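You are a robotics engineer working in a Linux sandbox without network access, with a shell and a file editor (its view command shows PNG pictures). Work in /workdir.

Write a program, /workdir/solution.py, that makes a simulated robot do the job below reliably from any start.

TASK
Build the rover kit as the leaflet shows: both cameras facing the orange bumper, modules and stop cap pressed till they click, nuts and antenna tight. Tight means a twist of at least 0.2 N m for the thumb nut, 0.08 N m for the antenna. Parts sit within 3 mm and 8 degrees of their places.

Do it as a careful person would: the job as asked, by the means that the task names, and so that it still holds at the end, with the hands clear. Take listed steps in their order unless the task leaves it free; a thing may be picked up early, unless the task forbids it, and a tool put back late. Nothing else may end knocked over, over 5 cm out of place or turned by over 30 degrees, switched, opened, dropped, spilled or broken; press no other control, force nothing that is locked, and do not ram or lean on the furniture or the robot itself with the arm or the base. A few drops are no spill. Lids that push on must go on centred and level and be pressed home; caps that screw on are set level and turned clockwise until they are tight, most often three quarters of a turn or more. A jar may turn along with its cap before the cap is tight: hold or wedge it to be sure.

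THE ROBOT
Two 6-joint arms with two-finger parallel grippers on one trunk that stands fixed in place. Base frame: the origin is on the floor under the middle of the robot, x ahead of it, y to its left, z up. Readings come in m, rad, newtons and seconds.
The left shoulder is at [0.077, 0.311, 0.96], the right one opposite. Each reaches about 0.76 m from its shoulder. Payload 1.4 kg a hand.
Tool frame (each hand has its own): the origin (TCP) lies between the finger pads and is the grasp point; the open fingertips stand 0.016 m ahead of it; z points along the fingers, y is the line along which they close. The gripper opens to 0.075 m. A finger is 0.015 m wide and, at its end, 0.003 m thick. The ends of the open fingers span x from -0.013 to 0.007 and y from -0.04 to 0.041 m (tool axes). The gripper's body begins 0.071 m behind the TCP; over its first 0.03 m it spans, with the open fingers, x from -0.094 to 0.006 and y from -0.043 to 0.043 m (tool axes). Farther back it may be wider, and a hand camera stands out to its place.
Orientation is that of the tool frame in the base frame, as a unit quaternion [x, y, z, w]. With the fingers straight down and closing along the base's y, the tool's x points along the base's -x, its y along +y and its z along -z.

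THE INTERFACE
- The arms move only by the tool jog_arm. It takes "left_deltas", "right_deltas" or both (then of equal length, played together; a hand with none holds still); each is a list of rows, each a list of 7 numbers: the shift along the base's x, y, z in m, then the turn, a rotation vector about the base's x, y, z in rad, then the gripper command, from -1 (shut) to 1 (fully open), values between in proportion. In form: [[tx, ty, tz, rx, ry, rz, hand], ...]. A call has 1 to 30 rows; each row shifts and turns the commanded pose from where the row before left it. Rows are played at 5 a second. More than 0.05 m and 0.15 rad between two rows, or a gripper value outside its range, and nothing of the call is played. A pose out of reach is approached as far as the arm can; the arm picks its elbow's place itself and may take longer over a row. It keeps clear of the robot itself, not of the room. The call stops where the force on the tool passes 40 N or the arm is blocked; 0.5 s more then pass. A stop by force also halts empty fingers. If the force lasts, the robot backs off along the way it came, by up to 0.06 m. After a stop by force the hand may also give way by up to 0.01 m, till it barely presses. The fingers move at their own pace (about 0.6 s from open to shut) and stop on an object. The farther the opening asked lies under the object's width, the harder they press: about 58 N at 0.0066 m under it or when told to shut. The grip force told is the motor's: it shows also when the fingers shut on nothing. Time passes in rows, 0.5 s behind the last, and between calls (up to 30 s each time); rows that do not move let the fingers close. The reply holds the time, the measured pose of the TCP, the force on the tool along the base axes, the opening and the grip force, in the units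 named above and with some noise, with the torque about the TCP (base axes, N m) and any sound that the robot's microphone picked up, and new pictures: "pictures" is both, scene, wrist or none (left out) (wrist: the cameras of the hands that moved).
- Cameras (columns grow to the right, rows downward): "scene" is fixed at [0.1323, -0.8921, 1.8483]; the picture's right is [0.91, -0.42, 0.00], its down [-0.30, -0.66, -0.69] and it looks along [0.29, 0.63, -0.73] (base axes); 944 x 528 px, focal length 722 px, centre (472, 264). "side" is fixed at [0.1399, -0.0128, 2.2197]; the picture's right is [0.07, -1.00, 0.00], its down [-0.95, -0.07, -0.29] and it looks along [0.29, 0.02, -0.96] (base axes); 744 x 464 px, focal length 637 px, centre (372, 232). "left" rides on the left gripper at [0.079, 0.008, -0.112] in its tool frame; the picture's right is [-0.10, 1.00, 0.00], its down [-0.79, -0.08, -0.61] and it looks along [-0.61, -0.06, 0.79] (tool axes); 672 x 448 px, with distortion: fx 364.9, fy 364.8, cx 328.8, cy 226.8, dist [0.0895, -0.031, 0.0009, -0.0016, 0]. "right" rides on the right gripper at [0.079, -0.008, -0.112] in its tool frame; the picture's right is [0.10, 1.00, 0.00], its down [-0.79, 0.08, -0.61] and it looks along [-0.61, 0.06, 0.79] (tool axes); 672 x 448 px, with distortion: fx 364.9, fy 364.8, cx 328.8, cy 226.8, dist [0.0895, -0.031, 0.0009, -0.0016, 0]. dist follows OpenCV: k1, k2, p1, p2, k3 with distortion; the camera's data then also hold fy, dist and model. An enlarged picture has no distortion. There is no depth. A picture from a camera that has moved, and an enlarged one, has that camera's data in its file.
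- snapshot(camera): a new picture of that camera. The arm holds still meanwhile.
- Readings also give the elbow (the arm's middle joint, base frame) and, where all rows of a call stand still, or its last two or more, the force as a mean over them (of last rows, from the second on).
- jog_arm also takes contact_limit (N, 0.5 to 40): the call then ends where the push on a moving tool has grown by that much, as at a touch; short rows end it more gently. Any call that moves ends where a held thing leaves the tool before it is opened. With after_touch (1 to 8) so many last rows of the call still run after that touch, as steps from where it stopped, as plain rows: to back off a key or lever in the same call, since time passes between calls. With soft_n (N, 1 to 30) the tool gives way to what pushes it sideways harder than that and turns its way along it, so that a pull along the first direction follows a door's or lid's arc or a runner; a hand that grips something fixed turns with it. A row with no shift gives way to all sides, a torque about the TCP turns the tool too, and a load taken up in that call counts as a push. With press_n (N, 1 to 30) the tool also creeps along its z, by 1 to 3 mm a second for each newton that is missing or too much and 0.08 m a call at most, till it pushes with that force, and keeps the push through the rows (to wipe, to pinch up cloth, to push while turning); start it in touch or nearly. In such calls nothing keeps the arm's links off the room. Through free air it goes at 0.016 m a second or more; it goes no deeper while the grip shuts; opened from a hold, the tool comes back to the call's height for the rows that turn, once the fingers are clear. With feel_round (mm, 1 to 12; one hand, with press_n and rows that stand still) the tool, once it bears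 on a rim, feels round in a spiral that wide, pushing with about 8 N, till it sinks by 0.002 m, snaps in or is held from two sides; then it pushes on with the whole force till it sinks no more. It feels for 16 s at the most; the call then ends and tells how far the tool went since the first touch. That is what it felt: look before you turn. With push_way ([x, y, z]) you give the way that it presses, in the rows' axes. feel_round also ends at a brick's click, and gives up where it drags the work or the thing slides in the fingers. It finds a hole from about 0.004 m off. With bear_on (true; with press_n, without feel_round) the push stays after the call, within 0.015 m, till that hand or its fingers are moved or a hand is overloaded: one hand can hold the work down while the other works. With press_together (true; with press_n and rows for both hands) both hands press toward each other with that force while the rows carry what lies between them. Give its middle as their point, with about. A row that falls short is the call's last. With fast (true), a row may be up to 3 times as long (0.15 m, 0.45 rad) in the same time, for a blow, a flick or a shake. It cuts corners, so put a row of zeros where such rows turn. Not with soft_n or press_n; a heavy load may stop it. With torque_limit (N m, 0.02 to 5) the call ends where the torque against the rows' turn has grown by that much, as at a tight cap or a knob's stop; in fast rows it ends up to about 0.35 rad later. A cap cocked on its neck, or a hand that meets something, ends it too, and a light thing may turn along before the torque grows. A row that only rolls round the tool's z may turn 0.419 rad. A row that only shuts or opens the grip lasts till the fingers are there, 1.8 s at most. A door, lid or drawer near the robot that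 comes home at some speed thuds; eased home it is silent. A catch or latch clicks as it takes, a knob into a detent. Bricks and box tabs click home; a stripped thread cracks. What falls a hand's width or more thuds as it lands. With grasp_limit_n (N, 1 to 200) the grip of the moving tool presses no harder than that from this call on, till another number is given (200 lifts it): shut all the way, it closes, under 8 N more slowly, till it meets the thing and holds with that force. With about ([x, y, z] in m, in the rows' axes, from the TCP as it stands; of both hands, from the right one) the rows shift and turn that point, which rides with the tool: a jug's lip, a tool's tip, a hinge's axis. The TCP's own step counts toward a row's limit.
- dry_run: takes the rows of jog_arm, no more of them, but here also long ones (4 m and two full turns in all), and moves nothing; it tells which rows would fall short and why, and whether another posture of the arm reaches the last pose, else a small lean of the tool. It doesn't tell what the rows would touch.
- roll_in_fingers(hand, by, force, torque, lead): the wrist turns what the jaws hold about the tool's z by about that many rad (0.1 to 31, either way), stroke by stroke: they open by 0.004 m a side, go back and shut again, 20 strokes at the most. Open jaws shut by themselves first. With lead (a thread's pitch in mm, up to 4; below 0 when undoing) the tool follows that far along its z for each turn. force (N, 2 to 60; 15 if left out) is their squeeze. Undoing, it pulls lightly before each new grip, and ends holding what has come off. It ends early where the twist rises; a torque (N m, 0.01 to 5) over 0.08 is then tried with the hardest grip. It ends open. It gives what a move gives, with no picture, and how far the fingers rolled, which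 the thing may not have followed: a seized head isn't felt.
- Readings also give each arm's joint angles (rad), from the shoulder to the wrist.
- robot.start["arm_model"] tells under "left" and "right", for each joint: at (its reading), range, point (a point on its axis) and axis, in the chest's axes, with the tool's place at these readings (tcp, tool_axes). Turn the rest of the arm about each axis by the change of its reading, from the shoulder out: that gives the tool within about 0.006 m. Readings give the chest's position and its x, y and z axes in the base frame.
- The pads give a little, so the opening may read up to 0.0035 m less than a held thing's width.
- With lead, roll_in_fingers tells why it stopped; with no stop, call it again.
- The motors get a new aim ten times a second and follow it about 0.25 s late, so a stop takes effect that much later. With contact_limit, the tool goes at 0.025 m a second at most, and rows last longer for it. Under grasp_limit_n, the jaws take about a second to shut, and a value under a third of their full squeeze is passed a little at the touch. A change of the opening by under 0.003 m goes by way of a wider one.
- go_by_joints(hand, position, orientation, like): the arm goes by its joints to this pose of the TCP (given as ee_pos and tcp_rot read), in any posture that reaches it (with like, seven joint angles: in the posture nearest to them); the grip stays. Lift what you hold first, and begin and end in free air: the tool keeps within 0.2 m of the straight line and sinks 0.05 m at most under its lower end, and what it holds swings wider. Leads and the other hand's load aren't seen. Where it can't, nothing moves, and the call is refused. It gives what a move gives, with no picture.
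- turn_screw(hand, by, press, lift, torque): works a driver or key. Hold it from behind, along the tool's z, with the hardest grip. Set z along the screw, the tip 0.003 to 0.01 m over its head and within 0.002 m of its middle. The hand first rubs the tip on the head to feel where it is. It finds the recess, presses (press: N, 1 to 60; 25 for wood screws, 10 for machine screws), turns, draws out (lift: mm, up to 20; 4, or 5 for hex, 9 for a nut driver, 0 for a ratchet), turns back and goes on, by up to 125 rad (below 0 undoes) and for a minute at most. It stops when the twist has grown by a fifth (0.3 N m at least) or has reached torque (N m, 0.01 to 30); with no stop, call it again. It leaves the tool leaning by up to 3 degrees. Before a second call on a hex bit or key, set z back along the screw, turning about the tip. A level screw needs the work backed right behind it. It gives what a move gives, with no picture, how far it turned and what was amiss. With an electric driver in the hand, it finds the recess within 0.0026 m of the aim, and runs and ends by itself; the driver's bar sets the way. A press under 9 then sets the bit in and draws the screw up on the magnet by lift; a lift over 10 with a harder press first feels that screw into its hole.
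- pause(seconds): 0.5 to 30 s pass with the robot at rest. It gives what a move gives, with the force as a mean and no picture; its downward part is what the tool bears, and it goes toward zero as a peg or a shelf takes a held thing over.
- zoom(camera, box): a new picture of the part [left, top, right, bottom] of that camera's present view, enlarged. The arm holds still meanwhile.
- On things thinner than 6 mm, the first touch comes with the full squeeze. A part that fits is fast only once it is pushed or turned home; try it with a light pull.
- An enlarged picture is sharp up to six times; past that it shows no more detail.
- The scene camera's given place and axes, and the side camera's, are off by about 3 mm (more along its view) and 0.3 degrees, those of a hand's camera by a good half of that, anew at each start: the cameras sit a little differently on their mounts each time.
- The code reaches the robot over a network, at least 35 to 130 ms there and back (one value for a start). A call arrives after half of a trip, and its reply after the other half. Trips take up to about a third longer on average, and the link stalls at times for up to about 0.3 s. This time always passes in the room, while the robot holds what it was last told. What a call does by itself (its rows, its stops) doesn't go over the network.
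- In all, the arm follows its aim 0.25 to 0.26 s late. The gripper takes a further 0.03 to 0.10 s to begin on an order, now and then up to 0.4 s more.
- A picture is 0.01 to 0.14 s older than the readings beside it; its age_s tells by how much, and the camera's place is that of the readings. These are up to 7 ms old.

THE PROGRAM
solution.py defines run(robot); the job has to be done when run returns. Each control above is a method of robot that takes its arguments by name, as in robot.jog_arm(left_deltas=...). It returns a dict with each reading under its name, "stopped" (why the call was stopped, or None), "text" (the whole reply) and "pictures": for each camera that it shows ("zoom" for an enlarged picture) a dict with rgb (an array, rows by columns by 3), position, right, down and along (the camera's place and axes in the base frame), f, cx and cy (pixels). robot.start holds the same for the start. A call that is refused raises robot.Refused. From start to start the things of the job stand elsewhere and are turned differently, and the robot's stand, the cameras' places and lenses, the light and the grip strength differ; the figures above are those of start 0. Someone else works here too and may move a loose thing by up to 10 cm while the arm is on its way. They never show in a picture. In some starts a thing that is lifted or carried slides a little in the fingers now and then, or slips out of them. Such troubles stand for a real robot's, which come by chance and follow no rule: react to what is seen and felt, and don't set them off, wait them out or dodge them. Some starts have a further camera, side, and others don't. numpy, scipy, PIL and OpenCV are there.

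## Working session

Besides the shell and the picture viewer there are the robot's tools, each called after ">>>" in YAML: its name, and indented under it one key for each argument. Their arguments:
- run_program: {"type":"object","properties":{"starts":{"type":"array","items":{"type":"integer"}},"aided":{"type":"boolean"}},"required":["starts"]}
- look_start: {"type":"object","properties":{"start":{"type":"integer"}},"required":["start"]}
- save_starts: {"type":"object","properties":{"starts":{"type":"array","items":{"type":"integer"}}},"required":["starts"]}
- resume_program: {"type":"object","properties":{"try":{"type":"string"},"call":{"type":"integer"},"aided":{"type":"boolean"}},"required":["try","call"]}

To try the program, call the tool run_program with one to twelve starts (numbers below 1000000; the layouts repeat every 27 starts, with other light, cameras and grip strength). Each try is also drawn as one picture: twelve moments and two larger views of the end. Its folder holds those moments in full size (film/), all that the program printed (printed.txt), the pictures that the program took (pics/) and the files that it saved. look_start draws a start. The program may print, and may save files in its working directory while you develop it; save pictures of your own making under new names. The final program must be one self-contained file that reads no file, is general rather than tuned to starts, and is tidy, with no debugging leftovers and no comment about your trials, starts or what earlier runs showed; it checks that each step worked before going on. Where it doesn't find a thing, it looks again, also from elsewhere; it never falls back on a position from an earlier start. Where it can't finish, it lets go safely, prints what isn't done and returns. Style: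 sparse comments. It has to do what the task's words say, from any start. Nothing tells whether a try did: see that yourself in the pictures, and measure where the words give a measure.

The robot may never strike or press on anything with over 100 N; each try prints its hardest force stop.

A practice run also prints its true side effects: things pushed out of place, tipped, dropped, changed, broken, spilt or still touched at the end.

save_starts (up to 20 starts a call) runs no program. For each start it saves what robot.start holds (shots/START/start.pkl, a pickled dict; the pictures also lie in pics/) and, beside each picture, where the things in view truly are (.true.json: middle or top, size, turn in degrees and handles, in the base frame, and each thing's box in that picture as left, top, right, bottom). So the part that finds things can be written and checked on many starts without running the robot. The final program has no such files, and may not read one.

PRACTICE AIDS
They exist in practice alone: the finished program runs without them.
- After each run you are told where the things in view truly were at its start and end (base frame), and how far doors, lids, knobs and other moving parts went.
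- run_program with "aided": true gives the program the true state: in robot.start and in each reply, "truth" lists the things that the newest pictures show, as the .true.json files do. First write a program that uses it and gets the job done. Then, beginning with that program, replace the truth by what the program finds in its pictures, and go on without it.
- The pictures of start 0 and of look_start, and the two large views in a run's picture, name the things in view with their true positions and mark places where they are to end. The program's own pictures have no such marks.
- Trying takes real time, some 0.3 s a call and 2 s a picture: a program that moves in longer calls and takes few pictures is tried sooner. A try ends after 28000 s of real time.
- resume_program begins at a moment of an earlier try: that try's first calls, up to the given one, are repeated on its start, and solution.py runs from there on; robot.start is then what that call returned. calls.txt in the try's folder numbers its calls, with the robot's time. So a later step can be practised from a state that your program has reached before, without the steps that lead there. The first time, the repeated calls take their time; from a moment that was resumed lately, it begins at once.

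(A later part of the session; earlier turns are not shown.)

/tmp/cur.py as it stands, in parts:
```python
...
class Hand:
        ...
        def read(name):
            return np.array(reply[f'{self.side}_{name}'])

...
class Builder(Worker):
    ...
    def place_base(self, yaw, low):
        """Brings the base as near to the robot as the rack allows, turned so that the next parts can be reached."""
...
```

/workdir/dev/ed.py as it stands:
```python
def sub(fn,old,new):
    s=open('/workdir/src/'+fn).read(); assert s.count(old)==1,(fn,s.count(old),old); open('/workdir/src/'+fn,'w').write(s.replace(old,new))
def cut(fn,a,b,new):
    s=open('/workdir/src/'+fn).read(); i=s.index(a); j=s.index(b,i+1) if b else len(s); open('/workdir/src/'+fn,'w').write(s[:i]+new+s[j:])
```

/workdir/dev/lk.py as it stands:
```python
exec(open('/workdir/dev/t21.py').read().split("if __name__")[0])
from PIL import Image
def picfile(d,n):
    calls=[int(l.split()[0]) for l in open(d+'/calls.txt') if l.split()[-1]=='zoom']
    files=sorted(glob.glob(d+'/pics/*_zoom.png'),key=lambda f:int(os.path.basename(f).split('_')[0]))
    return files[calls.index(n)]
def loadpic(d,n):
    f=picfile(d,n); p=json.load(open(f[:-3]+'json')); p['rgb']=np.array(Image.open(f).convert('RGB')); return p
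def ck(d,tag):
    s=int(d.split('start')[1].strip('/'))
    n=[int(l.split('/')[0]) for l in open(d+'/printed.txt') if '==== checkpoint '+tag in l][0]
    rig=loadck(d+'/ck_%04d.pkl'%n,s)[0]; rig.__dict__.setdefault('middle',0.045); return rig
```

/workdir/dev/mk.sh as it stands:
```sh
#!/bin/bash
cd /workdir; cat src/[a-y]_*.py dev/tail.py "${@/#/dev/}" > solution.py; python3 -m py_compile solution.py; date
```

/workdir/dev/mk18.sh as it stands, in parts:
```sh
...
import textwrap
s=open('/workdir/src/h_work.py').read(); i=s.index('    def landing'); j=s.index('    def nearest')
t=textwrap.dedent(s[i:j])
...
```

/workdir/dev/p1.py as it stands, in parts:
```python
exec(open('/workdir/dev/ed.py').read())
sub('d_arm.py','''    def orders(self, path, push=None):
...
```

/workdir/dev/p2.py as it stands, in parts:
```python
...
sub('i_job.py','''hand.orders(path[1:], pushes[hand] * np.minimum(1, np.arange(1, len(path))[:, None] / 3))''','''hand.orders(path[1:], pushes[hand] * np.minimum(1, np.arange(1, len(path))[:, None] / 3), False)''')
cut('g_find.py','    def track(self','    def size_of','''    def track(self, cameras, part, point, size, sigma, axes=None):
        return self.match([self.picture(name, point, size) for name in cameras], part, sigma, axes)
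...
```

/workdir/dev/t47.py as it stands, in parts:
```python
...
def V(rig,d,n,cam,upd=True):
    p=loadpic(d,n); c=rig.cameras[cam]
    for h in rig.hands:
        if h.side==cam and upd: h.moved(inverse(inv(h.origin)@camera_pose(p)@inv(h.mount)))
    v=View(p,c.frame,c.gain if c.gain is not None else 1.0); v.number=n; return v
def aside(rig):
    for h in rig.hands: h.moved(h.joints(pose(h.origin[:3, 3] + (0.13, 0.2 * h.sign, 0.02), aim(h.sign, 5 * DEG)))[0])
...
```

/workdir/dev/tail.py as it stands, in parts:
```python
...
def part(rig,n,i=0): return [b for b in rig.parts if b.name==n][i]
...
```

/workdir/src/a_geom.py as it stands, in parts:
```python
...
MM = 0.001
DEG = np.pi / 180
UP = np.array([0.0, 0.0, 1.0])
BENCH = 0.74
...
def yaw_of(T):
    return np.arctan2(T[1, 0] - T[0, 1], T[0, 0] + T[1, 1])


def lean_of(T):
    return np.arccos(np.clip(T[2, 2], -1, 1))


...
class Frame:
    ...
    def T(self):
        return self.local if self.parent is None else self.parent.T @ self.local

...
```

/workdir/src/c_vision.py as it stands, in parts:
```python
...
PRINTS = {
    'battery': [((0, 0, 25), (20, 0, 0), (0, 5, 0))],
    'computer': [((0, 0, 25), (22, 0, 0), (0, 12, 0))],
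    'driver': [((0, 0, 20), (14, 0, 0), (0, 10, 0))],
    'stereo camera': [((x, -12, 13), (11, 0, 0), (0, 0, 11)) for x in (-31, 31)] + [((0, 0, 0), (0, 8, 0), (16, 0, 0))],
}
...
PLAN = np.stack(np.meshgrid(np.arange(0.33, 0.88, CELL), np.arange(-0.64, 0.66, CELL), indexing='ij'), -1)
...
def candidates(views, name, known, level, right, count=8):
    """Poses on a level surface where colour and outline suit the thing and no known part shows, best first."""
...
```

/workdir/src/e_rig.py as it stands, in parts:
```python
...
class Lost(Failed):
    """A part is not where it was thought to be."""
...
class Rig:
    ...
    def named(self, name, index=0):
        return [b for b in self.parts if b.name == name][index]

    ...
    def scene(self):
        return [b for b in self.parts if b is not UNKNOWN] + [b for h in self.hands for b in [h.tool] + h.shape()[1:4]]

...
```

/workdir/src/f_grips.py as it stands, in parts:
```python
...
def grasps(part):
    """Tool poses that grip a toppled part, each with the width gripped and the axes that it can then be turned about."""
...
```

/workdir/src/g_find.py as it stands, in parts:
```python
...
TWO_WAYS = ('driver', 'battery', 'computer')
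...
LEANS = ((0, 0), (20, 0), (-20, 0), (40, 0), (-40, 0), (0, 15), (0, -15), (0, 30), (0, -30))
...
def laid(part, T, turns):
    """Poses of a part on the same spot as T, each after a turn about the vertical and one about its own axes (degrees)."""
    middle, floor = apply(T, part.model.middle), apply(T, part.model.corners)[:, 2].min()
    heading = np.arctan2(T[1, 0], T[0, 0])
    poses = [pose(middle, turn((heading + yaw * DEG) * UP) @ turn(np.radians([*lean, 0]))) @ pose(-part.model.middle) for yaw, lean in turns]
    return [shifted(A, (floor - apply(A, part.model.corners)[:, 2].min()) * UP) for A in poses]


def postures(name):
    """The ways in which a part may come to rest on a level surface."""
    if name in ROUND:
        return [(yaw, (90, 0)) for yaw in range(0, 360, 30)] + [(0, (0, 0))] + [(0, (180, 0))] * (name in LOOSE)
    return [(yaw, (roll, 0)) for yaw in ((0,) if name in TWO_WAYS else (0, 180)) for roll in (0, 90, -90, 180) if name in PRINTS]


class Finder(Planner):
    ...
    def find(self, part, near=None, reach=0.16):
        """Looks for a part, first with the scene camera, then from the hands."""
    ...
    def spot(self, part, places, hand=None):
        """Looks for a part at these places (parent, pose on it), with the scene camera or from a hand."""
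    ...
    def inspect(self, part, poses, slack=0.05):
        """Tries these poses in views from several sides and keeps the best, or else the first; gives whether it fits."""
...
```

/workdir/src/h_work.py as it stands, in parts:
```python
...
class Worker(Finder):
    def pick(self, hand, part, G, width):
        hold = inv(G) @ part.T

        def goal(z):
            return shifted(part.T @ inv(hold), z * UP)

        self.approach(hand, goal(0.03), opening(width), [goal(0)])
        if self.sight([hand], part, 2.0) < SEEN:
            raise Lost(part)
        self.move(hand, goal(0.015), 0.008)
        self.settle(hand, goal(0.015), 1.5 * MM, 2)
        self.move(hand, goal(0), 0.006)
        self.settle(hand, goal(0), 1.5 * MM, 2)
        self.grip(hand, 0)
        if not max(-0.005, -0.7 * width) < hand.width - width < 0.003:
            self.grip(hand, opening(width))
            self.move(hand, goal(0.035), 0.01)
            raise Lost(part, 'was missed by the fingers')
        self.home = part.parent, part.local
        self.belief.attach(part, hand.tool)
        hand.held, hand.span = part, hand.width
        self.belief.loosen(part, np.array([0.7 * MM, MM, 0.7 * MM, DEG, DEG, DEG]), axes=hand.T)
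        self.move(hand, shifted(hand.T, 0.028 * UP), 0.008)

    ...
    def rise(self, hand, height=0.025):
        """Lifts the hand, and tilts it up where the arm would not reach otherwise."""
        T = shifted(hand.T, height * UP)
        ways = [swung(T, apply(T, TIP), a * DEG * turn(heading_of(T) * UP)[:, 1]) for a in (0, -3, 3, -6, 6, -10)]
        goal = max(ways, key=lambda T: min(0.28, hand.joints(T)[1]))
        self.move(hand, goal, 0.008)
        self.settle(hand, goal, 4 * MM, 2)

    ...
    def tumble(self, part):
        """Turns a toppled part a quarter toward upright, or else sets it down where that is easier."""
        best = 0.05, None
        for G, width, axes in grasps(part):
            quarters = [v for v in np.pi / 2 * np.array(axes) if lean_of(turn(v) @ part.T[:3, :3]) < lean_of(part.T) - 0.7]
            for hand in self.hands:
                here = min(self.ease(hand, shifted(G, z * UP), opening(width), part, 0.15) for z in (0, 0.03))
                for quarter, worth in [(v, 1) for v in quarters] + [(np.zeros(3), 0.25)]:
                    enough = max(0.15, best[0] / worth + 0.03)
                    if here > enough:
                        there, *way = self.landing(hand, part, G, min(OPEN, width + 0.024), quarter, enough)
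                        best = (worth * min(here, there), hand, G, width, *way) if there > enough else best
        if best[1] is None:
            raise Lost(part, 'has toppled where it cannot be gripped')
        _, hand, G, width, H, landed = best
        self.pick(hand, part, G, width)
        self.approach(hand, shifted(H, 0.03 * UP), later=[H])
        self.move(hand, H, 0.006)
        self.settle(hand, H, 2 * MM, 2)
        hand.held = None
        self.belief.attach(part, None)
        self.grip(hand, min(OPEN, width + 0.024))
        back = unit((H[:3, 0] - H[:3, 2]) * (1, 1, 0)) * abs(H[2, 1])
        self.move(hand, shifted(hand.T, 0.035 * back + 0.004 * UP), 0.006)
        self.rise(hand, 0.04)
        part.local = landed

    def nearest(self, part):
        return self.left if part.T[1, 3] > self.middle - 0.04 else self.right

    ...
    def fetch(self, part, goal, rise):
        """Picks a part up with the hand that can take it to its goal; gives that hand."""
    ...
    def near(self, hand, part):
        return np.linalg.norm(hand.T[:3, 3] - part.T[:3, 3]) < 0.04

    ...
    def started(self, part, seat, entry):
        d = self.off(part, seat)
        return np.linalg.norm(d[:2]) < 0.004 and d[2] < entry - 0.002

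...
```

```bash
cd /workdir; sed -n '/^def paint/,$p' src/c_vision.py; cat src/e_rig.py
```

```text
def paint(view, body, scene):
    """How well the picture shows a body's colours where it should, from 0 to 1."""
    eye = view.frame.T[:3, 3]
    uv = view.project(apply(body.T, body.model.corners))[0]
    uv = np.stack(np.meshgrid(*np.linspace(uv.min(0), uv.max(0), 50).T), -1).reshape(-1, 2)
    uv = uv[view.inside(uv)]
    _, tone, which = cast([body] + [b for b in scene if b is not body], eye, view.rays(uv))
    own = (which >= 0) & (which < 100) & ~np.isnan(tone[:, 0])
    if own.sum() < 20:
        return 0.5
    d = hue_first(tone_of(sample(view.image, uv[None, own])[0]) - tone[own])
    return np.exp(-0.5 * (np.linalg.norm(d, axis=1) / 0.45) ** 4).mean()


# patches with dark print, lenses or a slot on them: the middle and the two half sides (mm)
PRINTS = {
    'battery': [((0, 0, 25), (20, 0, 0), (0, 5, 0))],
    'computer': [((0, 0, 25), (22, 0, 0), (0, 12, 0))],
    'driver': [((0, 0, 20), (14, 0, 0), (0, 10, 0))],
    'stereo camera': [((x, -12, 13), (11, 0, 0), (0, 0, 11)) for x in (-31, 31)] + [((0, 0, 0), (0, 8, 0), (16, 0, 0))],
}


def prints(view, body, scene):
    """The number of a body's printed patches that show where they should, less those that fail to."""
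    eye, count = view.frame.T[:3, 3], 0
    a, b = np.mgrid[-1:1:25j, -1:1:25j].reshape(2, -1, 1)
    for middle, u, v in PRINTS.get(body.name, ()):
        X = apply(body.T, (middle + a * u + b * v) * MM)
        uv = view.project(X)[0]
        depth = cast([other for other in scene if other is not body], eye, unit(X - eye), -2 * MM)[0]
        seen = view.inside(uv) & (depth > np.linalg.norm(X - eye, axis=1))
        if seen.mean() > 0.6 and unit(eye - X.mean(0)) @ body.T[:3, :3] @ unit(np.cross(u, v)) > 0.3:
            dark, light = np.percentile(tone_of(sample(view.image, uv[None, seen])[0, :, 1]), (5, 92))
            count += np.clip((light - dark - 0.33) / 0.12, -1, 1)
    return count


class Camera:
    def __init__(self, name, pic, frame):
        self.name, self.frame, self.f = name, frame, pic['f']
        self.centre, self.size = np.array([pic['cx'], pic['cy']]), np.array(pic['rgb'].shape[1::-1])
        self.dist, self.gain = pic.get('dist', (0, 0)), None

    def box(self, point, size):
        """The part of the picture that shows a ball of this size round a point."""
        c = apply(inv(self.frame.T), point)
        xy = c[:2] / max(c[2], 0.02)
        r = min(xy @ xy, 1.5)
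        half = self.size / 2 / np.clip(self.size[1] * max(c[2], 0.02) / (self.f * size), 1, 6)
        uv = np.clip(self.centre + self.f * xy * (1 + self.dist[0] * r + self.dist[1] * r * r), half, self.size - half)
        return [int(round(x)) for x in (*(uv - half), *(uv + half))]


# ---------------------------------------------------------------- finding things on the bench

ROUND = ('short spacer', 'long spacer', 'nut', 'lidar', 'stop cap', 'antenna')
CELL = 2.5 * MM
PLAN = np.stack(np.meshgrid(np.arange(0.33, 0.88, CELL), np.arange(-0.64, 0.66, CELL), indexing='ij'), -1)

# colour, its tolerance in hue and brightness, the height, length and width (mm; no width: round) of its face, its foot
LOOKS = {
    'base': (BLACK, 0.10, 0.36, 45, 190, None, 0),
    'plywood deck': (WOOD, 0.12, 0.3, 21, 185, None, 16),
    'top deck': (SLATE, 0.07, 0.18, 21, 185, None, 16),
    'rack': (WOOD, 0.14, 0.35, 8, 380, 48, 0),
    'battery': (YELLOW, 0.25, 0.35, 26, 70, 38, 0),
    'computer': (LEAF, 0.16, 0.45, 26, 76, 50, 0),
    'driver': (RED, 0.3, 0.45, 16, 50, 34, 0),
    'stereo camera': (SILVER, 0.045, 0.9, 26, 88, 24, 0),
    'lidar': (BLUE, 0.22, 0.45, 42, 48, None, 0),
    'stop cap': (RED, 0.3, 0.45, 20, 31, None, 0),
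    'nut': (BRASS, 0.25, 0.45, 16, 26, None, 0),
    'short spacer': (BLUE, 0.25, 0.5, 28, 20, None, 0),
    'long spacer': (SILVER, 0.06, 0.5, 42, 20, None, 0),
    'antenna': (BLACK, 0.12, 0.35, 25, 18, None, 0),
    'mast': (WHITE, 0.06, 0.25, 100, 40, 22, 0),
}


def likeness(tone, name):
    colour, hue, light = LOOKS[name][:3]
    d = tone - tone_of(np.array(colour))
    level = d.mean(-1)
    return np.exp(-0.5 * (((d - level[..., None]) ** 2).sum(-1) / hue ** 2 + (level / light) ** 2))


def candidates(views, name, known, level, right, count=8):
    """Poses on a level surface where colour and outline suit the thing and no known part shows, best first."""
    height, long, wide, foot = LOOKS[name][3:]
    X = np.dstack([PLAN, np.full(PLAN.shape[:2], level + height * MM)])
    like = np.zeros(PLAN.shape[:2], np.float32)
    for view in views:
        uv, z = view.project(X)
        seen = view.inside(uv) & (z > 0.05)
        like[seen] = likeness(tone_of(sample(view.image, uv)), name)[seen]
        seen &= like > 0.03
        eye, rays = view.frame.T[:3, 3], view.rays(uv[seen])
        like[seen] *= eye[2] + cast(known, eye, rays, -MM)[0] * np.minimum(rays[:, 2], -1e-6) < level + 2 * MM
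    n = int((long / 2 + 30) * MM / CELL)
    a, b = np.mgrid[-n:n + 1, -n:n + 1] * CELL / MM
    yaws = np.radians(np.arange(-180, 0, 3 if name == 'rack' else 10) if wide else [-90])
    yaws = yaws[np.abs(yaws + np.pi / 2) < 0.5] if name == 'rack' else yaws
    scores = []
    for yaw in yaws:
        u, v = a * np.cos(yaw) + b * np.sin(yaw), b * np.cos(yaw) - a * np.sin(yaw)
        out = np.maximum(np.abs(u) - long / 2, np.abs(v) - wide / 2) if wide else np.hypot(u, v) - long / 2
        inner, ring = out < 0, (out > 2) & (out < 22)
        scores.append(cv2.filter2D(like.astype(np.float32), -1, (inner / inner.sum() - ring / ring.sum()).astype(np.float32)))
    best, at = np.max(scores, 0) * np.where((PLAN[..., 0] < 0.81) & (PLAN[..., 1] > right), 1, 0.3), np.argmax(scores, 0)
    found = []
    for _ in range(count):
        i, j = np.unravel_index(np.argmax(best), best.shape)
        if best[i, j] < 0.06:
            break
        found.append(flat(*PLAN[i, j], level + foot * MM, yaws[at[i, j]]))
        best[np.linalg.norm(PLAN - PLAN[i, j], axis=2) < min(0.75 * long, 60) * MM] = 0
    return found


# ---------------------------------------------------------------- looking and moving

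class Failed(Exception):
    pass


class NoWay(Failed):
    """The arm has no clear way to its goal."""


class Lost(Failed):
    """A part is not where it was thought to be."""

    def __init__(self, part, how='is not where it was'):
        super().__init__(f'the {part.name} {how}')


TABLE = Body('bench', Model().box(700, 0, 630, 2400, 680, 740, None, ''))
UNKNOWN = Body('unknown', Model().box(620, 0, 440, 1100, 740, 905, None, ''))


@lru_cache(None)
def surroundings(right, left):
    """Where other things lie: behind the kit, and beyond these bounds (mm) on its two sides."""
    model = Model().box(620, right - 300, 470, 600, 740, 785, None, '').box(620, left + 240, 470, 480, 740, 800, None, '')
    return Body('surroundings', model.box(960, 0, 260, 2400, 740, 1050, None, ''))


class Rig:
    def __init__(self, robot):
        self.robot, self.belief, self.parts = robot, Belief(), []
        start = robot.start
        self.hands = [Hand(side, start, self.belief) for side in ('left', 'right')]
        self.left, self.right = self.hands
        self.cameras = {h.side: Camera(h.side, start['pictures'][h.side], h.camera) for h in self.hands}
        for name in ('scene', 'side'):
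            if name in start['pictures']:
                frame = Frame(camera_pose(start['pictures'][name]))
                self.belief.loosen(frame, spread(3, 5, 0.3, 0.3))
                self.cameras[name] = Camera(name, start['pictures'][name], frame)
        self.clicked, self.resting, self.stop = False, True, ''
        self.middle, self.fallen = 0.0, None

    def other(self, hand):
        return self.right if hand is self.left else self.left

    def named(self, name, index=0):
        return [b for b in self.parts if b.name == name][index]

    def holder(self, part):
        return next((h for h in self.hands if h.held is part), None)

    def scene(self):
        return [b for b in self.parts if b is not UNKNOWN] + [b for h in self.hands for b in [h.tool] + h.shape()[1:4]]

    def beyond(self):
        ys = np.round([self.middle / MM] + [b.local[1, 3] / MM for b in self.parts if b.parent is None], -1)
        return surroundings(min(ys[0] - 490, ys.min() - 50), max(ys[0] + 510, ys.max() + 90))

    def obstacles(self, hand, ignore=()):
        return [b for b in self.parts + [TABLE, self.beyond()] if b is not hand.held and b not in ignore]

    def picture(self, name, point, size):
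        camera = self.cameras[name]
        if not self.resting:
            self.call('pause', seconds=0.5)
        pic = self.listen(self.robot.zoom(camera=name, box=camera.box(point, size)))['pictures']['zoom']
        for hand in self.hands:
            if hand.side == name:
                hand.moved(inverse(inv(hand.origin) @ camera_pose(pic) @ inv(hand.mount)))
        if camera.gain is None:
            camera.gain = View(pic, camera.frame).balance()
        return View(pic, camera.frame, 1.0 if camera.gain is None else camera.gain)

    def listen(self, reply):
        for line in reply['text'].splitlines():
            for sound in re.findall('snap|click|pop', line) if line.startswith('heard') else []:
                self.clicked = sound != 'pop'
        return reply

    def call(self, name, **arguments):
        reply = self.listen(getattr(self.robot, name)(**arguments))
        self.resting = name == 'pause'
        for hand in self.hands:
            hand.note(reply)
        return reply

    def play(self, orders, **options):
        """Sends orders ({hand: list}); gives False if the robot stopped on the way."""
        rows = {hand: hand.rows(o) for hand, o in orders.items()}
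        n = max(map(len, rows.values()))
        for r in rows.values():
            r += [[0.0] * 6 + r[-1][6:]] * (n - len(r))
        for i in range(0, n, 30):
            reply = self.call('jog_arm', **{f'{h.side}_deltas': r[i:i + 30] for h, r in rows.items()}, **options)
            self.stop = reply['stopped'] or ''.join(line for line in reply['text'].splitlines() if 'out of reach' in line)
            if self.stop:
                for hand in self.hands:
                    if hand in rows or f'{hand.side} hand' in self.stop:
                        hand.stopped()
                if any(hand.held for hand in self.hands):
                    self.call('pause', seconds=0.6)
                break
        for hand in self.hands:
            if hand.held and hand.grip == 0 and hand.width < min(0.4 * hand.span, 0.004):
                part, hand.held = hand.held, None
                self.belief.attach(part, None)
                raise Lost(part, 'slipped out')
        return not self.stop

    def follow(self, hand, path, push=None, **options):
        done = self.play({hand: hand.orders(path, push)}, **options)
        if done and push is None:
            hand.learn()
        return done

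    def move(self, hand, goal, step=0.02):
        return self.follow(hand, steps(hand.T, goal, step))

    def settle(self, hand, goal, within=0.6 * MM, tries=4):
        for _ in range(tries):
            d = gap(hand.T, goal)
            if np.linalg.norm(d[:3] * (1, 1, 0.5)) < within and np.linalg.norm(d[3:]) < 12 * within:
                break
            self.move(hand, goal)

    def grip(self, hand, width, force=200):
        hand.grip = width
        return self.play({hand: [hand.order]}, grasp_limit_n=force)

    def room(self, hand, T, width=None, ignore=(), most=0.02):
        shape = hand.shape(T, width)
        return clearance(shape[:1] + shape[2:], self.obstacles(hand, ignore), most)

    def apart(self, hand, T):
        return clearance(hand.shape(T), self.other(hand).shape(), 0.05)

    def route(self, hand, goal, width, margin):
        """Waypoints from where the hand stands to a pose, clear of everything; None if there is no way."""
        start, others = hand.T, self.other(hand).shape()
        ends = [(T[:3, 3], self.room(hand, T, w), self.apart(hand, T)) for T, w in ((start, hand.width), (goal, width))]
        least = min(0.03, hand.joints(start)[1] - 0.005)

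        def free(T):
            far = [np.linalg.norm(T[:3, 3] - end[0]) for end in ends]
            room, apart = (min(k * margin, *(end[k] + 0.2 * max(0, d - 0.02) for end, d in zip(ends, far))) - MM for k in (1, 2))
            wide = max(width, hand.width) if min(far) > 0.05 else hand.width if far[0] < far[1] else width
            return (hand.joints(T)[1] > least and self.room(hand, T, wide, most=room) >= room
                    and clearance(hand.shape(T), others, apart) >= apart)

        def clear(A, B):
            path = steps(A, B, 0.012, 0.08)
            return all(free(T) for k in (0, 4, 2, 6, 1, 5, 3, 7) for T in path[::-1][k::8])

        nodes = []
        for T in (start, goal):
            offsets = [(-back, 0, up) for up in (0, 0.025, 0.05, 0.09, 0.14, 0.2) for back in (0, 0.04, 0.09, 0.16) if up or back]
            offsets += [(ahead, side, up) for up in (0.01, 0.1) for ahead, side in ((0, -0.03), (0, 0.03), (0.03, 0))]
            nodes += [shifted(T, turn(heading_of(T) * UP) @ d) for d in offsets]
        for heading in np.radians([-30, -5, 20]) * hand.sign:
            for far, high in ((0.33, 0.0), (0.45, 0.05), (0.5, 0.12)):
                nodes.append(pose(apply(hand.origin, (far * np.cos(heading), far * np.sin(heading), high)), aim(heading, 2 * far - 0.1)))
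        nodes = [start, goal] + [T for T in nodes if hand.joints(T)[1] > 0.1]
        places, ways = np.array([T[:3, 3] for T in nodes]), np.array([T[:3, :3].ravel() for T in nodes])
        turns = cdist(ways, ways)
        cost = np.where(turns < 2.6, cdist(places, places) + 0.05 * turns + 0.03, np.inf)
        good = {0, 1}
        for _ in range(900):
            before = dijkstra(cost, indices=1, return_predecessors=True)[1]
            if before[0] < 0:
                return None
            chain = [0]
            while chain[-1] != 1:
                chain.append(before[chain[-1]])
            for item in chain + list(zip(chain, chain[1:])):
                if item not in good:
                    if not (clear(nodes[item[0]], nodes[item[1]]) if isinstance(item, tuple) else free(nodes[item])):
                        cost[item] = cost.T[item] = np.inf
                        break
                    good.add(item)
            else:
                return [nodes[i] for i in chain]

    def travel(self, hand, goal, width=None, again=True):
        width = hand.width if width is None else width
        for margin in (0.018, 0.010, 0.005) if self.apart(hand, goal) > 0.012 else ():
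            route = self.route(hand, goal, width, margin)
            if route:
                break
        else:
            raise NoWay('no clear way for the arm')
        path = []
        for A, B in zip(route, route[1:]):
            n = len(steps(A, B, 1.8 * margin, 0.1)) + 1
            s = (np.arange(n) + 1) / n
            path += [between(A, B, k) for k in 0.55 * s + 0.45 * (1 - np.cos(np.pi * s)) / 2]
        orders = hand.orders(path)
        if abs(width - hand.width) > 0.002:
            old, half, new = ([(0.012 - self.room(hand, T, w, most=0.012)) ** 2 for T in path] for w in np.linspace(hand.width, width, 3))
            k = min(range(1, len(path) + 1), key=lambda k: sum(old[:k]) + sum(half[max(0, k - 2):k]) + sum(new[max(0, k - 2):]))
            orders.insert(k, width)
        if self.play({hand: orders}):
            return hand.learn()
        if 'out of reach' in self.stop and np.linalg.norm(gap(hand.T, goal)[:3]) < 0.012:
            return
        if not again or 'left the tool' not in self.stop:
            raise NoWay('the arm was stopped')
        self.travel(hand, goal, width, False)

    def viewpoint(self, hand, point, distance, heading, elevation):
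        """The tool pose at which the hand's camera sees a point, just clear of the fingertips."""
        R = aim(heading, np.pi / 2 - elevation - 24 * DEG)
        sight = turn((0, 0, heading)) @ (np.cos(elevation), 0, -np.sin(elevation))
        return pose(point - distance * sight - R @ hand.mount[:3, 3], R)

    def bearing(self, hand, point):
        return np.arctan2(point[1] - hand.origin[1, 3], point[0] - hand.origin[0, 3])
```

```bash
cd /workdir; cat dev/t64.py; sed -n '1,/if __name__/p' dev/t47.py
```

```text
exec(open('/workdir/dev/t47.py').read().split("if __name__")[0])
os.chdir('/tmp')
def fake(rig,d,ns):
    it=iter(ns); rig.overlook=lambda *a,**k: bool(todo) and todo.pop()
    todo=[True]*(len(ns)//2)
    def picture(cam,*a):
        v=V(rig,d,next(it),cam); return v
    rig.picture=picture
d='/workdir/runs/029_start85'; rig=ck(d,'8'); p=rig.named('stereo camera'); p.local=flat(0.447,-0.225,BENCH,56*DEG); aside(rig)
fake(rig,d,[275,278]); t=time.time()
rig.inspect(p,[p.T]+laid(p,p.T,postures(p.name))); print(time.time()-t)
for s in (85,73,101):
    d='/workdir/runs/029_start%d'%s; txt=open(d+'/printed.txt').read(); rig=ck(d,'8'); p=rig.named('stereo camera'); aside(rig)
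    a=int(re.search(r'confirm stereo camera scene True.*v(\d+):',txt).group(1)); b=int(re.search(r'paint <genexpr> v(\d+)',txt).group(1))
    fake(rig,d,[a,b]); rig.inspect(p,[p.T]+laid(p,p.T,postures(p.name)))
exec(open('/workdir/dev/lk.py').read())
np.set_printoptions(precision=2,suppress=True,linewidth=200)
def V(rig,d,n,cam,upd=True):
    p=loadpic(d,n); c=rig.cameras[cam]
    for h in rig.hands:
        if h.side==cam and upd: h.moved(inverse(inv(h.origin)@camera_pose(p)@inv(h.mount)))
    v=View(p,c.frame,c.gain if c.gain is not None else 1.0); v.number=n; return v
def aside(rig):
    for h in rig.hands: h.moved(h.joints(pose(h.origin[:3, 3] + (0.13, 0.2 * h.sign, 0.02), aim(h.sign, 5 * DEG)))[0])
DBG['reply']={}
if __name__=='__main__':
```

```bash
cd /workdir; cat > /tmp/e.py <<'EOF'
exec(open('/workdir/dev/ed.py').read())
sub('c_vision.py',"""    best, at = np.max(scores, 0) * np.where((PLAN[..., 0] < 0.81) & (PLAN[..., 1] > right), 1, 0.3), np.argmax(scores, 0)
""","""    best, at = np.max(scores, 0) * np.where((PLAN[..., 0] < 0.81) & (PLAN[..., 1] > right), 1, 0.3), np.argmax(scores, 0)
    best[PLAN[..., 0] < 0.375] = 0
""")
sub('g_find.py',"""    return [(yaw, (roll, 0)) for yaw in ((0,) if name in TWO_WAYS else (0, 180)) for roll in (0, 90, -90, 180) if name in PRINTS]
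""","""    rolls = (0, 90, -90, 180) * (name in PRINTS) + (122, -122) * (name == 'driver')
    return [(yaw, (roll, 0)) for yaw in ((0,) if name in TWO_WAYS else (0, 180)) for roll in rolls]
""")
EOF
python3 /tmp/e.py; dev/mk.sh e16.py; cat dev/lk.py; cat > dev/t66.py <<'EOF'
exec(open('/workdir/dev/t47.py').read().split("if __name__")[0])
os.chdir('/tmp')
def fake(rig,d,ns):
    it=iter(ns); rig.overlook=lambda *a,**k: bool(todo) and todo.pop()
    todo=[True]*(len(ns)//2)
    def picture(cam,*a):
        v=V(rig,d,next(it),cam); return v
    rig.picture=picture
for s,name,tiles,ns in ((6,'stereo camera',(49,),[59,60]),(0,'driver',(103,),[111,112,115,116]),(6,'driver',(80,),[88,91]),(10,'driver',(105,),[113,116])):
    d='/workdir/runs/033_start%d'%s; rig=ck(d,'2'); p=rig.named(name); aside(rig)
    txt=open(d+'/printed.txt').read(); ms=[int(m) for m in re.findall(r'(\d+)/\d+ > REVIEW',txt)]
    n=max(m for m in ms if m<ns[0])+(2 if name!='driver' else 3)
    print(ms,n)
    v=V(rig,d,n,'scene')
    C=candidates([v],name,[b for b in rig.scene() if b is not p],BENCH,-1,3)
    print(s,name,[(np.round(T[:2,3],3),round(yaw_of(T)/DEG)) for T in C])
    fake(rig,d,ns); t=time.time()
    rig.inspect(p,laid(p,C[0],[(0,l) for l in LEANS]+postures(p.name)),1); print(time.time()-t)
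EOF
OMP_NUM_THREADS=1 python3 dev/t66.py
```

```text
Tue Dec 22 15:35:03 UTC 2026
exec(open('/workdir/dev/t21.py').read().split("if __name__")[0])
from PIL import Image
def picfile(d,n):
    calls=[int(l.split()[0]) for l in open(d+'/calls.txt') if l.split()[-1]=='zoom']
    files=sorted(glob.glob(d+'/pics/*_zoom.png'),key=lambda f:int(os.path.basename(f).split('_')[0]))
    return files[calls.index(n)]
def loadpic(d,n):
    f=picfile(d,n); p=json.load(open(f[:-3]+'json')); p['rgb']=np.array(Image.open(f).convert('RGB')); return p
def ck(d,tag):
    s=int(d.split('start')[1].strip('/'))
    n=[int(l.split('/')[0]) for l in open(d+'/printed.txt') if '==== checkpoint '+tag in l][0]
    rig=loadck(d+'/ck_%04d.pkl'%n,s)[0]; rig.__dict__.setdefault('middle',0.045); return rig
[23, 30, 48, 78] 50
6 stereo camera [(array([ 0.8 , -0.61]), -60), (array([0.79, 0.17]), -90), (array([0.79, 0.04]), -90)]
60/0   inspect v60 [3 l39 h-71] 0.70+0.0+0.0 [4 l50 h-70] 0.63+0.0+0.0 [10 l81 h-68] 0.59+0.0+0.0 [15 l96 h113] 0.56+0.0+0.0 [14 l92 h111] 0.54+0.0+0.0
60/0 > INSPECT stereo camera True at 803 -609 758 head -71 lean 39
1.5300209522247314
[23, 30, 49, 101] 104
0 driver [(array([0.47, 0.39]), -110), (array([0.64, 0.66]), -140), (array([0.52, 0.56]), -150)]
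87/0   inspect v112 [9 l15 h-109] 0.42+0.2+1.0 [0 l15 h-109] 0.42+0.2+1.0 [12 l165 h-109] 0.45+0.0+0.0 [5 l8 h-111] 0.36+1.0+1.0 [6 l17 h-112] 0.41-1.0+1.0
87/0 > INSPECT driver False at 519 418 753 head -73 lean 0
4.050079822540283
[23, 30, 48, 78] 81
6 driver [(array([ 0.47, -0.51]), -180), (array([ 0.47, -0.57]), -180), (array([ 0.47, -0.64]), -180)]
60/0   inspect v91 [14 l122 h-180] 0.00+0.0+0.0 [13 l122 h-180] 0.00+0.0+0.0 [12 l180 h-180] 0.00+0.0+0.0 [11 l90 h-180] 0.00+0.0+0.0 [10 l90 h-180] 0.00+0.0+0.0
60/0 > INSPECT driver False at 553 431 753 head -86 lean 0
0.287459135055542
[26, 33, 58, 108] 111
10 driver [(array([0.46, 0.36]), -130), (array([ 0.38, -0.34]), -90), (array([0.45, 0.33]), -100)]
95/0   inspect v116 [10 l90 h-124] 0.82+1.0+1.0 [11 l90 h-124] 0.69+0.0+0.0 [1 l15 h-124] 0.43+1.0+1.0 [0 l16 h-126] 0.43+1.0+1.0 [9 l16 h-126] 0.43+1.0+1.0
95/0 > INSPECT driver True at 457 365 757 head -124 lean 90
3.798116445541382
```

```bash
cd /workdir; cat > /tmp/e.py <<'EOF'
exec(open('/workdir/dev/ed.py').read())
sub('g_find.py',"""    rolls = (0, 90, -90, 180) * (name in PRINTS) + (122, -122) * (name == 'driver')
    return [(yaw, (roll, 0)) for yaw in ((0,) if name in TWO_WAYS else (0, 180)) for roll in rolls]
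""","""    if name == 'driver':
        return [(yaw, (roll, 0)) for yaw in (0, 45, 90, 135) for roll in (0, 90, -90, 128, -128, 180)]
    return [(yaw, (roll, 0)) for yaw in ((0,) if name in TWO_WAYS else (0, 180)) for roll in (0, 90, -90, 180) if name in PRINTS]
""")
sub('h_work.py',"""        best = 0.05, None
        for G, width, axes in grasps(part):
            quarters = [v for v in np.pi / 2 * np.array(axes) if""","""        best, angle = (0.05, None), lean_of(part.T) if lean_of(part.T) < 145 * DEG else np.pi / 2
        for G, width, axes in grasps(part):
            quarters = [v for v in angle * np.array(axes) if""")
sub('h_work.py',"""                raise Lost(part)
            if lean_of(part.T) < 60 * DEG:
                return
            self.tumble(part)
""","""                self.find(part, part.T[:3, 3] * (1, 1, 0) + BENCH * UP)
            elif lean_of(part.T) < 60 * DEG:
                return
            else:
                self.tumble(part)
""")
EOF
python3 /tmp/e.py; dev/mk.sh e16.py; cat > dev/t67.py <<'EOF'
exec(open('/workdir/dev/t47.py').read().split("if __name__")[0])
os.chdir('/tmp')
for s in map(int,sys.argv[1:]):
    d='/workdir/runs/033_start%d'%s; rig=ck(d,'2'); p=rig.named('stereo camera'); aside(rig)
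    base=rig.named('base'); rig.shift_base=lambda g,low: setattr(base,'local',g); rig.place_base(-115,75)
    for n in ('driver','battery','plywood deck'):
        b=rig.named(n); b.parent=base; b.local=rig.seat(n,0)[0].local
    for i,b in enumerate([b for b in rig.parts if b.name=='short spacer']): b.parent=base; b.local=rig.seat(b.name,i)[0].local
    rig.fallen=p; rig.right_up=lambda p:None
    def pick(h,part,G,w): print('   pick',h.side,np.round(part.T[:2,3],3),round(yaw_of(part.T)/DEG),round(time.time()-t))
    def sd(h,part,spot): part.local=spot.T
    rig.pick=pick; rig.set_down=sd; rig.rake=lambda p:False
    seat,entry=rig.seat('stereo camera',0); t=time.time(); print(s)
    try: rig.fetch(p,seat.T,entry+0.008)
    except Failed as e: print('FAILED',e,time.time()-t)
EOF
export OMP_NUM_THREADS=1; (python3 dev/t67.py 0 1 2 3 4 > /tmp/a.txt 2>&1 &  python3 dev/t67.py 5 7 8 10 11 > /tmp/b.txt 2>&1; wait); cat /tmp/a.txt /tmp/b.txt | cut -c1-200; python3 dev/t66.py | cut -c1-220
```

```text
0
87/0 PLAN stereo camera 0.98 right tilt 44 head -40 0.1s
   pick right [ 0.49 -0.42] 140 0
1
87/0 PLAN stereo camera 0.98 right tilt 44 head -16 0.1s
   pick right [ 0.53 -0.28] 164 0
2
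85/0 PLAN stereo camera 0.10 0.6s
85/0 > RELAY
   pick right [ 0.57 -0.41] -20 14
85/0 PLAN stereo camera 0.90 right tilt 44 head -95 0.1s
   pick right [ 0.57 -0.41] 85 14
3
92/0 PLAN stereo camera 0.98 right tilt 44 head -22 0.1s
   pick right [ 0.56 -0.4 ] 158 0
4
86/0 PLAN stereo camera 0.10 0.6s
86/0 > RELAY
   pick right [ 0.49 -0.19] 19 16
86/0 PLAN stereo camera 0.98 right tilt 44 head 94 0.0s
   pick right [ 0.53 -0.2 ] -86 16
5
89/0 PLAN stereo camera 0.98 right tilt 44 head 22 0.2s
   pick right [ 0.48 -0.29] -158 0
7
95/0 PLAN stereo camera 0.98 right tilt 44 head -16 0.1s
   pick right [ 0.49 -0.28] 164 0
8
95/0 PLAN stereo camera 0.98 right tilt 44 head -7 0.1s
   pick right [ 0.48 -0.36] 173 0
10
95/0 PLAN stereo camera 0.10 0.5s
95/0 > RELAY
FAILED the stereo camera is out of reach 48.001840591430664
11
97/0 PLAN stereo camera 0.10 0.5s
97/0 > RELAY
   pick left [0.5  0.33] 177 50
97/0 PLAN stereo camera 0.61 right tilt 62 head 15 0.5s
   pick right [0.45 0.23] -165 50
[23, 30, 48, 78] 50
6 stereo camera [(array([ 0.8 , -0.61]), -60), (array([0.79, 0.17]), -90), (array([0.79, 0.04]), -90)]
60/0   inspect v60 [3 l39 h-71] 0.70+0.0+0.0 [4 l50 h-70] 0.63+0.0+0.0 [10 l81 h-68] 0.59+0.0+0.0 [15 l96 h113] 0.56+0.0+0.0 [14 l92 h111] 0.54+0.0+0.0
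60/0 > INSPECT stereo camera True at 803 -609 758 head -71 lean 39
1.491074562072754
[23, 30, 49, 101] 104
0 driver [(array([0.47, 0.39]), -110), (array([0.64, 0.66]), -140), (array([0.52, 0.56]), -150)]
87/0   inspect v112 [25 l124 h-27] 0.81+0.0+0.0 [22 l100 h-21] 0.62+1.0+0.0 [21 l7 h-21] 0.55+1.0+1.0 [19 l128 h-46] 0.59+0.0+0.0 [26 l173 h-20] 0.59+0.0+0.0
87/0 > INSPECT driver True at 467 396 756 head -27 lean 124
8.600525379180908
[23, 30, 48, 78] 81
6 driver [(array([ 0.47, -0.51]), -180), (array([ 0.47, -0.57]), -180), (array([ 0.47, -0.64]), -180)]
60/0   inspect v91 [32 l180 h-45] 0.00+0.0+0.0 [31 l128 h-45] 0.00+0.0+0.0 [30 l128 h-45] 0.00+0.0+0.0 [29 l90 h-45] 0.00+0.0+0.0 [28 l90 h-45] 0.00+0.0+0.0
60/0 > INSPECT driver False at 553 431 753 head -86 lean 0
0.507720947265625
[26, 33, 58, 108] 111
10 driver [(array([0.46, 0.36]), -130), (array([ 0.38, -0.34]), -90), (array([0.45, 0.33]), -100)]
95/0   inspect v116 [10 l90 h-124] 0.82+1.0+1.0 [11 l90 h-124] 0.69+0.0+0.0 [1 l15 h-124] 0.43+1.0+1.0 [0 l16 h-126] 0.43+1.0+1.0 [9 l16 h-126] 0.43+1.0+1.0
95/0 > INSPECT driver True at 457 365 757 head -124 lean 90
8.822733163833618
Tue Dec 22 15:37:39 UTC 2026
```

```bash
cd /workdir; cat dev/e15.py dev/e17.py dev/e14.py; cat dev/mockall.sh dev/ms.sh dev/rs.sh; grep -n "face\|inspect" dev/mock.py dev/tail.py; dev/rs.sh runs/029_start1* | cut -c1-300 | head -40
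```

```text
def run(robot):
    def go(rig):
        rig.models=kit_models(); rig.parts=[]; h=rig.right
        for n,T in WORLD:
            p=rig.add(n,np.array(T))
            for small,x in RACK if n=='rack' else []: rig.add(small,flat(x*MM,0,8*MM),p)
        rig.stand_aside()
        a=np.array([0.56,-0.28,BENCH]); b=apply(rig.named('base').T,0.05*UP)
        rig.overlook(h,a,0); rig.call('pause',seconds=1); rig.recognize(h,a); rig.recognize(h,a)
        def probe(p):
            for k in range(3):
                if k: rig.call('pause',seconds=0.5)
                T=h.T; v=rig.picture(h.side,p,1.0); st=rig.belief.save(); C=h.camera.T
                rig.belief.loosen(h.tool,spread(8,8,2,2)); e=_fit(rig.belief,[v],rig.parts,rig.scene(),5000)
                say(k,'q',h.q/DEG,'sup %.2f'%support(e)[0],'err',mm(gap(C,h.camera.T))); rig.belief.restore(st)
        for sw in (40,55,25,40):
            rig.overlook(h,b,sw); probe(b)
            rig.overlook(h,a,0); probe(a)
    script(robot,[('go',go)],Builder)
def _st0(self):
    def lidar():
        p=self.named('lidar')
        if not self.rake(p):
            m=self.named('mast'); self.pick(self.right,m,m.T@inv(hold_for((0,0,85),90*DEG,32*DEG)),0.04); self.stow(m)
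        say('lidar now',p.T[:3,3]*1000)
    def computer():
        p=self.named('computer'); goal=flat(0.56,0.06,0.99,-28*DEG)
        h=self.fetch(p,goal,0.02); self.set_down(h,p,Frame(self.home[1]))
    def safe(f):
        def g():
            try: f()
            except Failed as e:
                say('FAILED',e)
                if any(h.held for h in self.hands): raise
        return g
    yield 'look round',self.survey
    yield 'face',lambda:self.face(self.named('stereo camera'))
    yield 'lidar',safe(lidar)
    yield 'base',lambda:self.place_base(-115,75)
    yield 'driver',lambda:self.install('driver')
    yield 'battery',lambda:self.install('battery')
    yield 'computer',safe(computer)
Builder.steps=_st0
def run(robot):
    def go(rig):
        rig.models=kit_models(); rig.parts=[]; h=rig.left
        def sample_(goal,n=9):
            out=[]
            for i in range(n):
                pic=rig.robot.zoom(camera='left',box=[300,200,340,230])
                A=camera_pose(pic['pictures']['zoom'])@inv(h.mount)
                out.append('%.2f:%s'%(pic.get('time',0),mm(gap(goal,A))[:-12])); time.sleep(0.04)
            say('   '+' | '.join(out))
        for q3 in (-45,-57,-63):
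            best=None
            for x in np.arange(0.55,0.8,0.001):
                P=np.array([x,0.09,1.0]); G=pose(P)@inv(hold_for((0,0,3.5),10*DEG,50*DEG)); q=h.joints(G)[0]
                if q[2]<q3*DEG: break
            arc=[pose(P)@inv(hold_for((0,0,3.5),a*DEG,50*DEG)) for a in np.arange(-46,11,8)]
            say('Q3',q3,[round(h.joints(G)[0][2]/DEG) for G in arc])
            rig.travel(h,arc[0]); rig.call('pause',seconds=1.0)
            rig.follow(h,arc[1:]); g=h.origin@forward(h.aimed)[0]; sample_(g)
            rig.call('pause',seconds=1.0); say('after pause',mm(gap(g,h.origin@forward(h.q)[0])))
            for k in range(3):
                rig.move(h,arc[-1]); sample_(h.origin@forward(h.aimed)[0],4)
    script(robot,[('go',go)],Builder)
#!/bin/bash
# mockall.sh starts...
cd /workdir; cat src/[a-y]_*.py dev/tail.py dev/e16.py > /tmp/mock_src.py
export OMP_NUM_THREADS=1 OPENBLAS_NUM_THREADS=1 SRC=/tmp/mock_src.py
echo "$@" | tr ' ' '\n' | xargs -P 2 -I{} sh -c 'python3 dev/mock.py {} > /tmp/mock_{}.txt 2>&1'
#!/bin/bash
for s in "$@"; do echo "######## $s"; grep -E "====|PLAN|ARC|> |ELBOW|FAIL|CRASH|Error|reach|REACH|way|not " /tmp/mock_$s.txt | grep -v "checkpoint\|>>" | cut -c1-100 | sed -E 's/^[0-9]+\/[0-9]+ +//; s/ [0-9.]+s$//; s/PLAN [a-z ]+ ([01])/\1/; s/==== ([0-9]+) (...).*/| \1\2/; s/ELBOW (-?[0-9]+) .*\/(.*)/e\1(\2)/; s/left/l/; s/right/r/; s/ tilt / t/; s/ head / h/' | tr '\n' ' '; echo; done
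#!/bin/bash
for d in "$@"; do echo "######## $d"; grep -vE "^[0-9]+/[0-9]+ +(track|[lr] move|[lr] grip|PART|calibrate|offsets|confirm|base off|wall|ARC|route|spot)|^ *$|torque|> SCREW|> LEVEL|> SET_DOWN" $d/printed.txt | cut -c1-120 | sed -E 's/^[0-9]+\/[0-9]+ +//; s/ [0-9.]+s$//; s/PLAN [a-z ]+ ([01]\.[0-9]+).*/\1/; s/==== checkpoint ([0-9]+) (...).*/| \1\2/; s/ELBOW (-?[0-9]+) .*/e\1/; s/>> [a-z_]+ \[.heard: (.*).\]/*\1*/' | tr '\n' ' '; echo; done
dev/tail.py:141:def _inspect(self,r,x,part,poses,*a):
dev/tail.py:146:        say('  inspect v%d'%F[0][1][1].number,' '.join('[%d l%.0f h%.0f] %.2f%+.1f%+.1f'%(i,*Q[2*i][2:],F[i][5],Q[2*i][1],Q[2*i+1][1]) for i in o[:5]))
dev/tail.py:148:wrap_method(Finder,'inspect',lambda *a:(DBG.pop('fits',0),DBG.pop('prints',0)),_inspect)
######## runs/029_start101
> REVIEW > REVIEW | 1bas e-47 | 2dri 1.00 *snap*  e-30 | 3bat 1.00 e-4 | 4sho 0.72 e-49 | 5sho 0.83 e-23 | 6sho 0.81 e-19 | 7ply 0.37 > RELAY e-14 | 8ste paint <genexpr> v225 0.88 paint <genexpr> v225 0.56 > FACE -98 -> -98 1.00 > TAP *snap*  e-42 | 9tur e-38 | 10com 0.10 > DRAG > RELAY > RAKE > STO
######## runs/029_start104
> REVIEW > REVIEW | 1bas e-39 | 2dri 1.00 *snap*  e-43 | 3bat 1.00 e-8 | 4sho 0.69 e-49 | 5sho 0.81 e-29 | 6sho 0.81 e-25 | 7ply 0.37 > RELAY e-20 | 8ste paint <genexpr> v235 0.86 paint <genexpr> v235 0.58 > FACE -101 -> -101 1.00 *snap*  e-48 | 9tur e-47 | 10com 0.10 > DRAG > RELAY > RAKE > STOW pa
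######## runs/029_start113
> REVIEW > REVIEW > FIND | 1bas e-27 | 2dri 1.00 *snap*  e-27 | 3bat 1.00 e-3 | 4sho 0.75 no clear way for the arm > REVIEW 0.75 no clear way for the arm > REVIEW 0.75 no clear way for the arm > REVIEW 0.75 no clear way for the arm > REVIEW 0.75 no clear way for the arm > REVIEW 0.75 no clear way fo
```

```bash
cd /workdir; cat > /tmp/e.py <<'EOF'
exec(open('/workdir/dev/ed.py').read())
sub('h_work.py',"""[(v, 1) for v in quarters] + [(np.zeros(3), 0.25)]:""","""[(v, 1 if hand is self.nearest(part) else 0.6) for v in quarters] + [(np.zeros(3), 0.25)]:""")
EOF
python3 /tmp/e.py; cat > dev/e19.py <<'EOF'

_scr=Worker.screw
def _screw2(self,part,seat):
    if part.name!='nut': return _scr(self,part,seat)
    for h in self.hands:
        if self.near(h,part): self.rise(h)
Worker.screw=_screw2
_seated=Builder.seated
Builder.seated=lambda self,part,seat: self.started(part,seat,14.5*MM) if part.name=='nut' else _seated(self,part,seat)
EOF
dev/mk.sh e19.py e16.py; cp -r src dev/src_034; (setsid nohup dev/mockall.sh 0 1 2 3 4 5 6 7 8 9 10 11 12 13 14 15 16 17 18 19 20 21 22 23 24 25 26 > /dev/null 2>&1 &) ; sleep 45; dev/ms.sh 0 1 | cut -c1-1200; tail -3 /tmp/mock_0.txt
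```

```text
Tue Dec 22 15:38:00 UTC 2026
######## 0
| 1bas e-24(shift_base) | 2dri 1.00 l t44 h18 e-34(rise) | 3bat 1.00 l t44 h-4 e-5(rise) | 4sho 0.73 r t55 h16 e-51(align) | 5sho 0.81 l t44 h-17 e-26(align) | 6sho 0.81 l t44 h-23 e-24(align) | 7ply 0.37 l t52 h3 > RELAY e-17(pick) | 8ste 0.98 r t44 h67 > LEVEL e-30(rise) | 9tur e-18(shift_base) | 10com 0.10 > DRAG 0.73 l t52 h-60 e-48(pick) | 11lon 0.85 l t44 h-28 e-42(align) | 12lon 0.81 r t52 h16 e-48(align) | 13lon 0.83 l t44 h-37 e-4(align) | 14top 1.00 r t44 h1 e-43(align) | 15nut 0.34 r t66 h32 > RELAY > SET_DOWN 1.00 l t44 h-28 > SCREW ARC l 13 29..-67 t56 ARC r 2 11..3 t68 e-44(rise) | 16nut 0.92 r t52 h-10 > SCREW ARC l 2 -5..-13 t56 ARC r 9 69..5 t68 e-40(rise) | 17nut 1.00 r t44 h-6 > SCREW ARC l 19 43..-101 t64 ARC r 17 101..-27 t68 e-45(rise) | 18sto 0.92 r t52 h12 e-42(rise) | 19lid 1.00 r t44 h-5 e-29(rise) | 20ant 0.92 l t52 h-41 > SCREW ARC l 8 5..-51 t56 ARC r 6 58..18 t64 e-47(rise) | 21mas 1.00 l t44 h-91 e-31(rise) ==== end 
######## 1
| 1bas | 2dri 1.00 l t44 h33 | 3bat 1.00 l t44 h1 | 4sho 0.68 l t55 h-13 | 5sho 0.81 l t44 h-19 | 6sho 0.82 l t44 h-25 | 7ply 0.33 l t52 h-0 | 8ste 1.00 r t44 h84 | 9tur | 10com 0.10 > DRAG 0.71 l t52 h-62 | 11lon 0.78 l t48 h-30 | 12lon 0.81 r t44 h14 | 13lon 0.81 l t44 h-38 | 14top 1.00 r t44 h3 | 15nut 0.10 > RELAY > SET_DOWN 0.96 l t48 h-26 > SCREW ARC l 9 12..-52 t50 ARC r 0 | 16nut 1.00 r t44 h-8 > SCREW ARC l 6 -11..-51 t50 ARC r 13 72..-24 t56 | 17nut 1.00 r t44 h-3 > SCREW ARC l 19 47..-97 t44 ARC r 15 94..-18 t56 | 18sto 0.92 r t52 h10 | 19lid 1.00 r t44 h-5 | 20ant 0.92 l t52 h-42 > SCREW ARC l 9 7..-57 t56 ARC r 7 52..4 t56 | 21mas 1.00 l t44 h-92 ==== finish ==== end 
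681/643 wall {'jog_arm': 0, 'pause': 0, 'zoom': 0} cpu 155
                                                                                                                                                                                                                                                                                                                                                                                                                                                                                                                                                                                                                                                                                                                                                                                                                                                                                                                                                                                                                                                                                                                                                                                                                                                                                                                                                                                                                                                                                                                                                            
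sim 643.1000000000001 calls 479 pics 202 cpu 157.83963346481323
```

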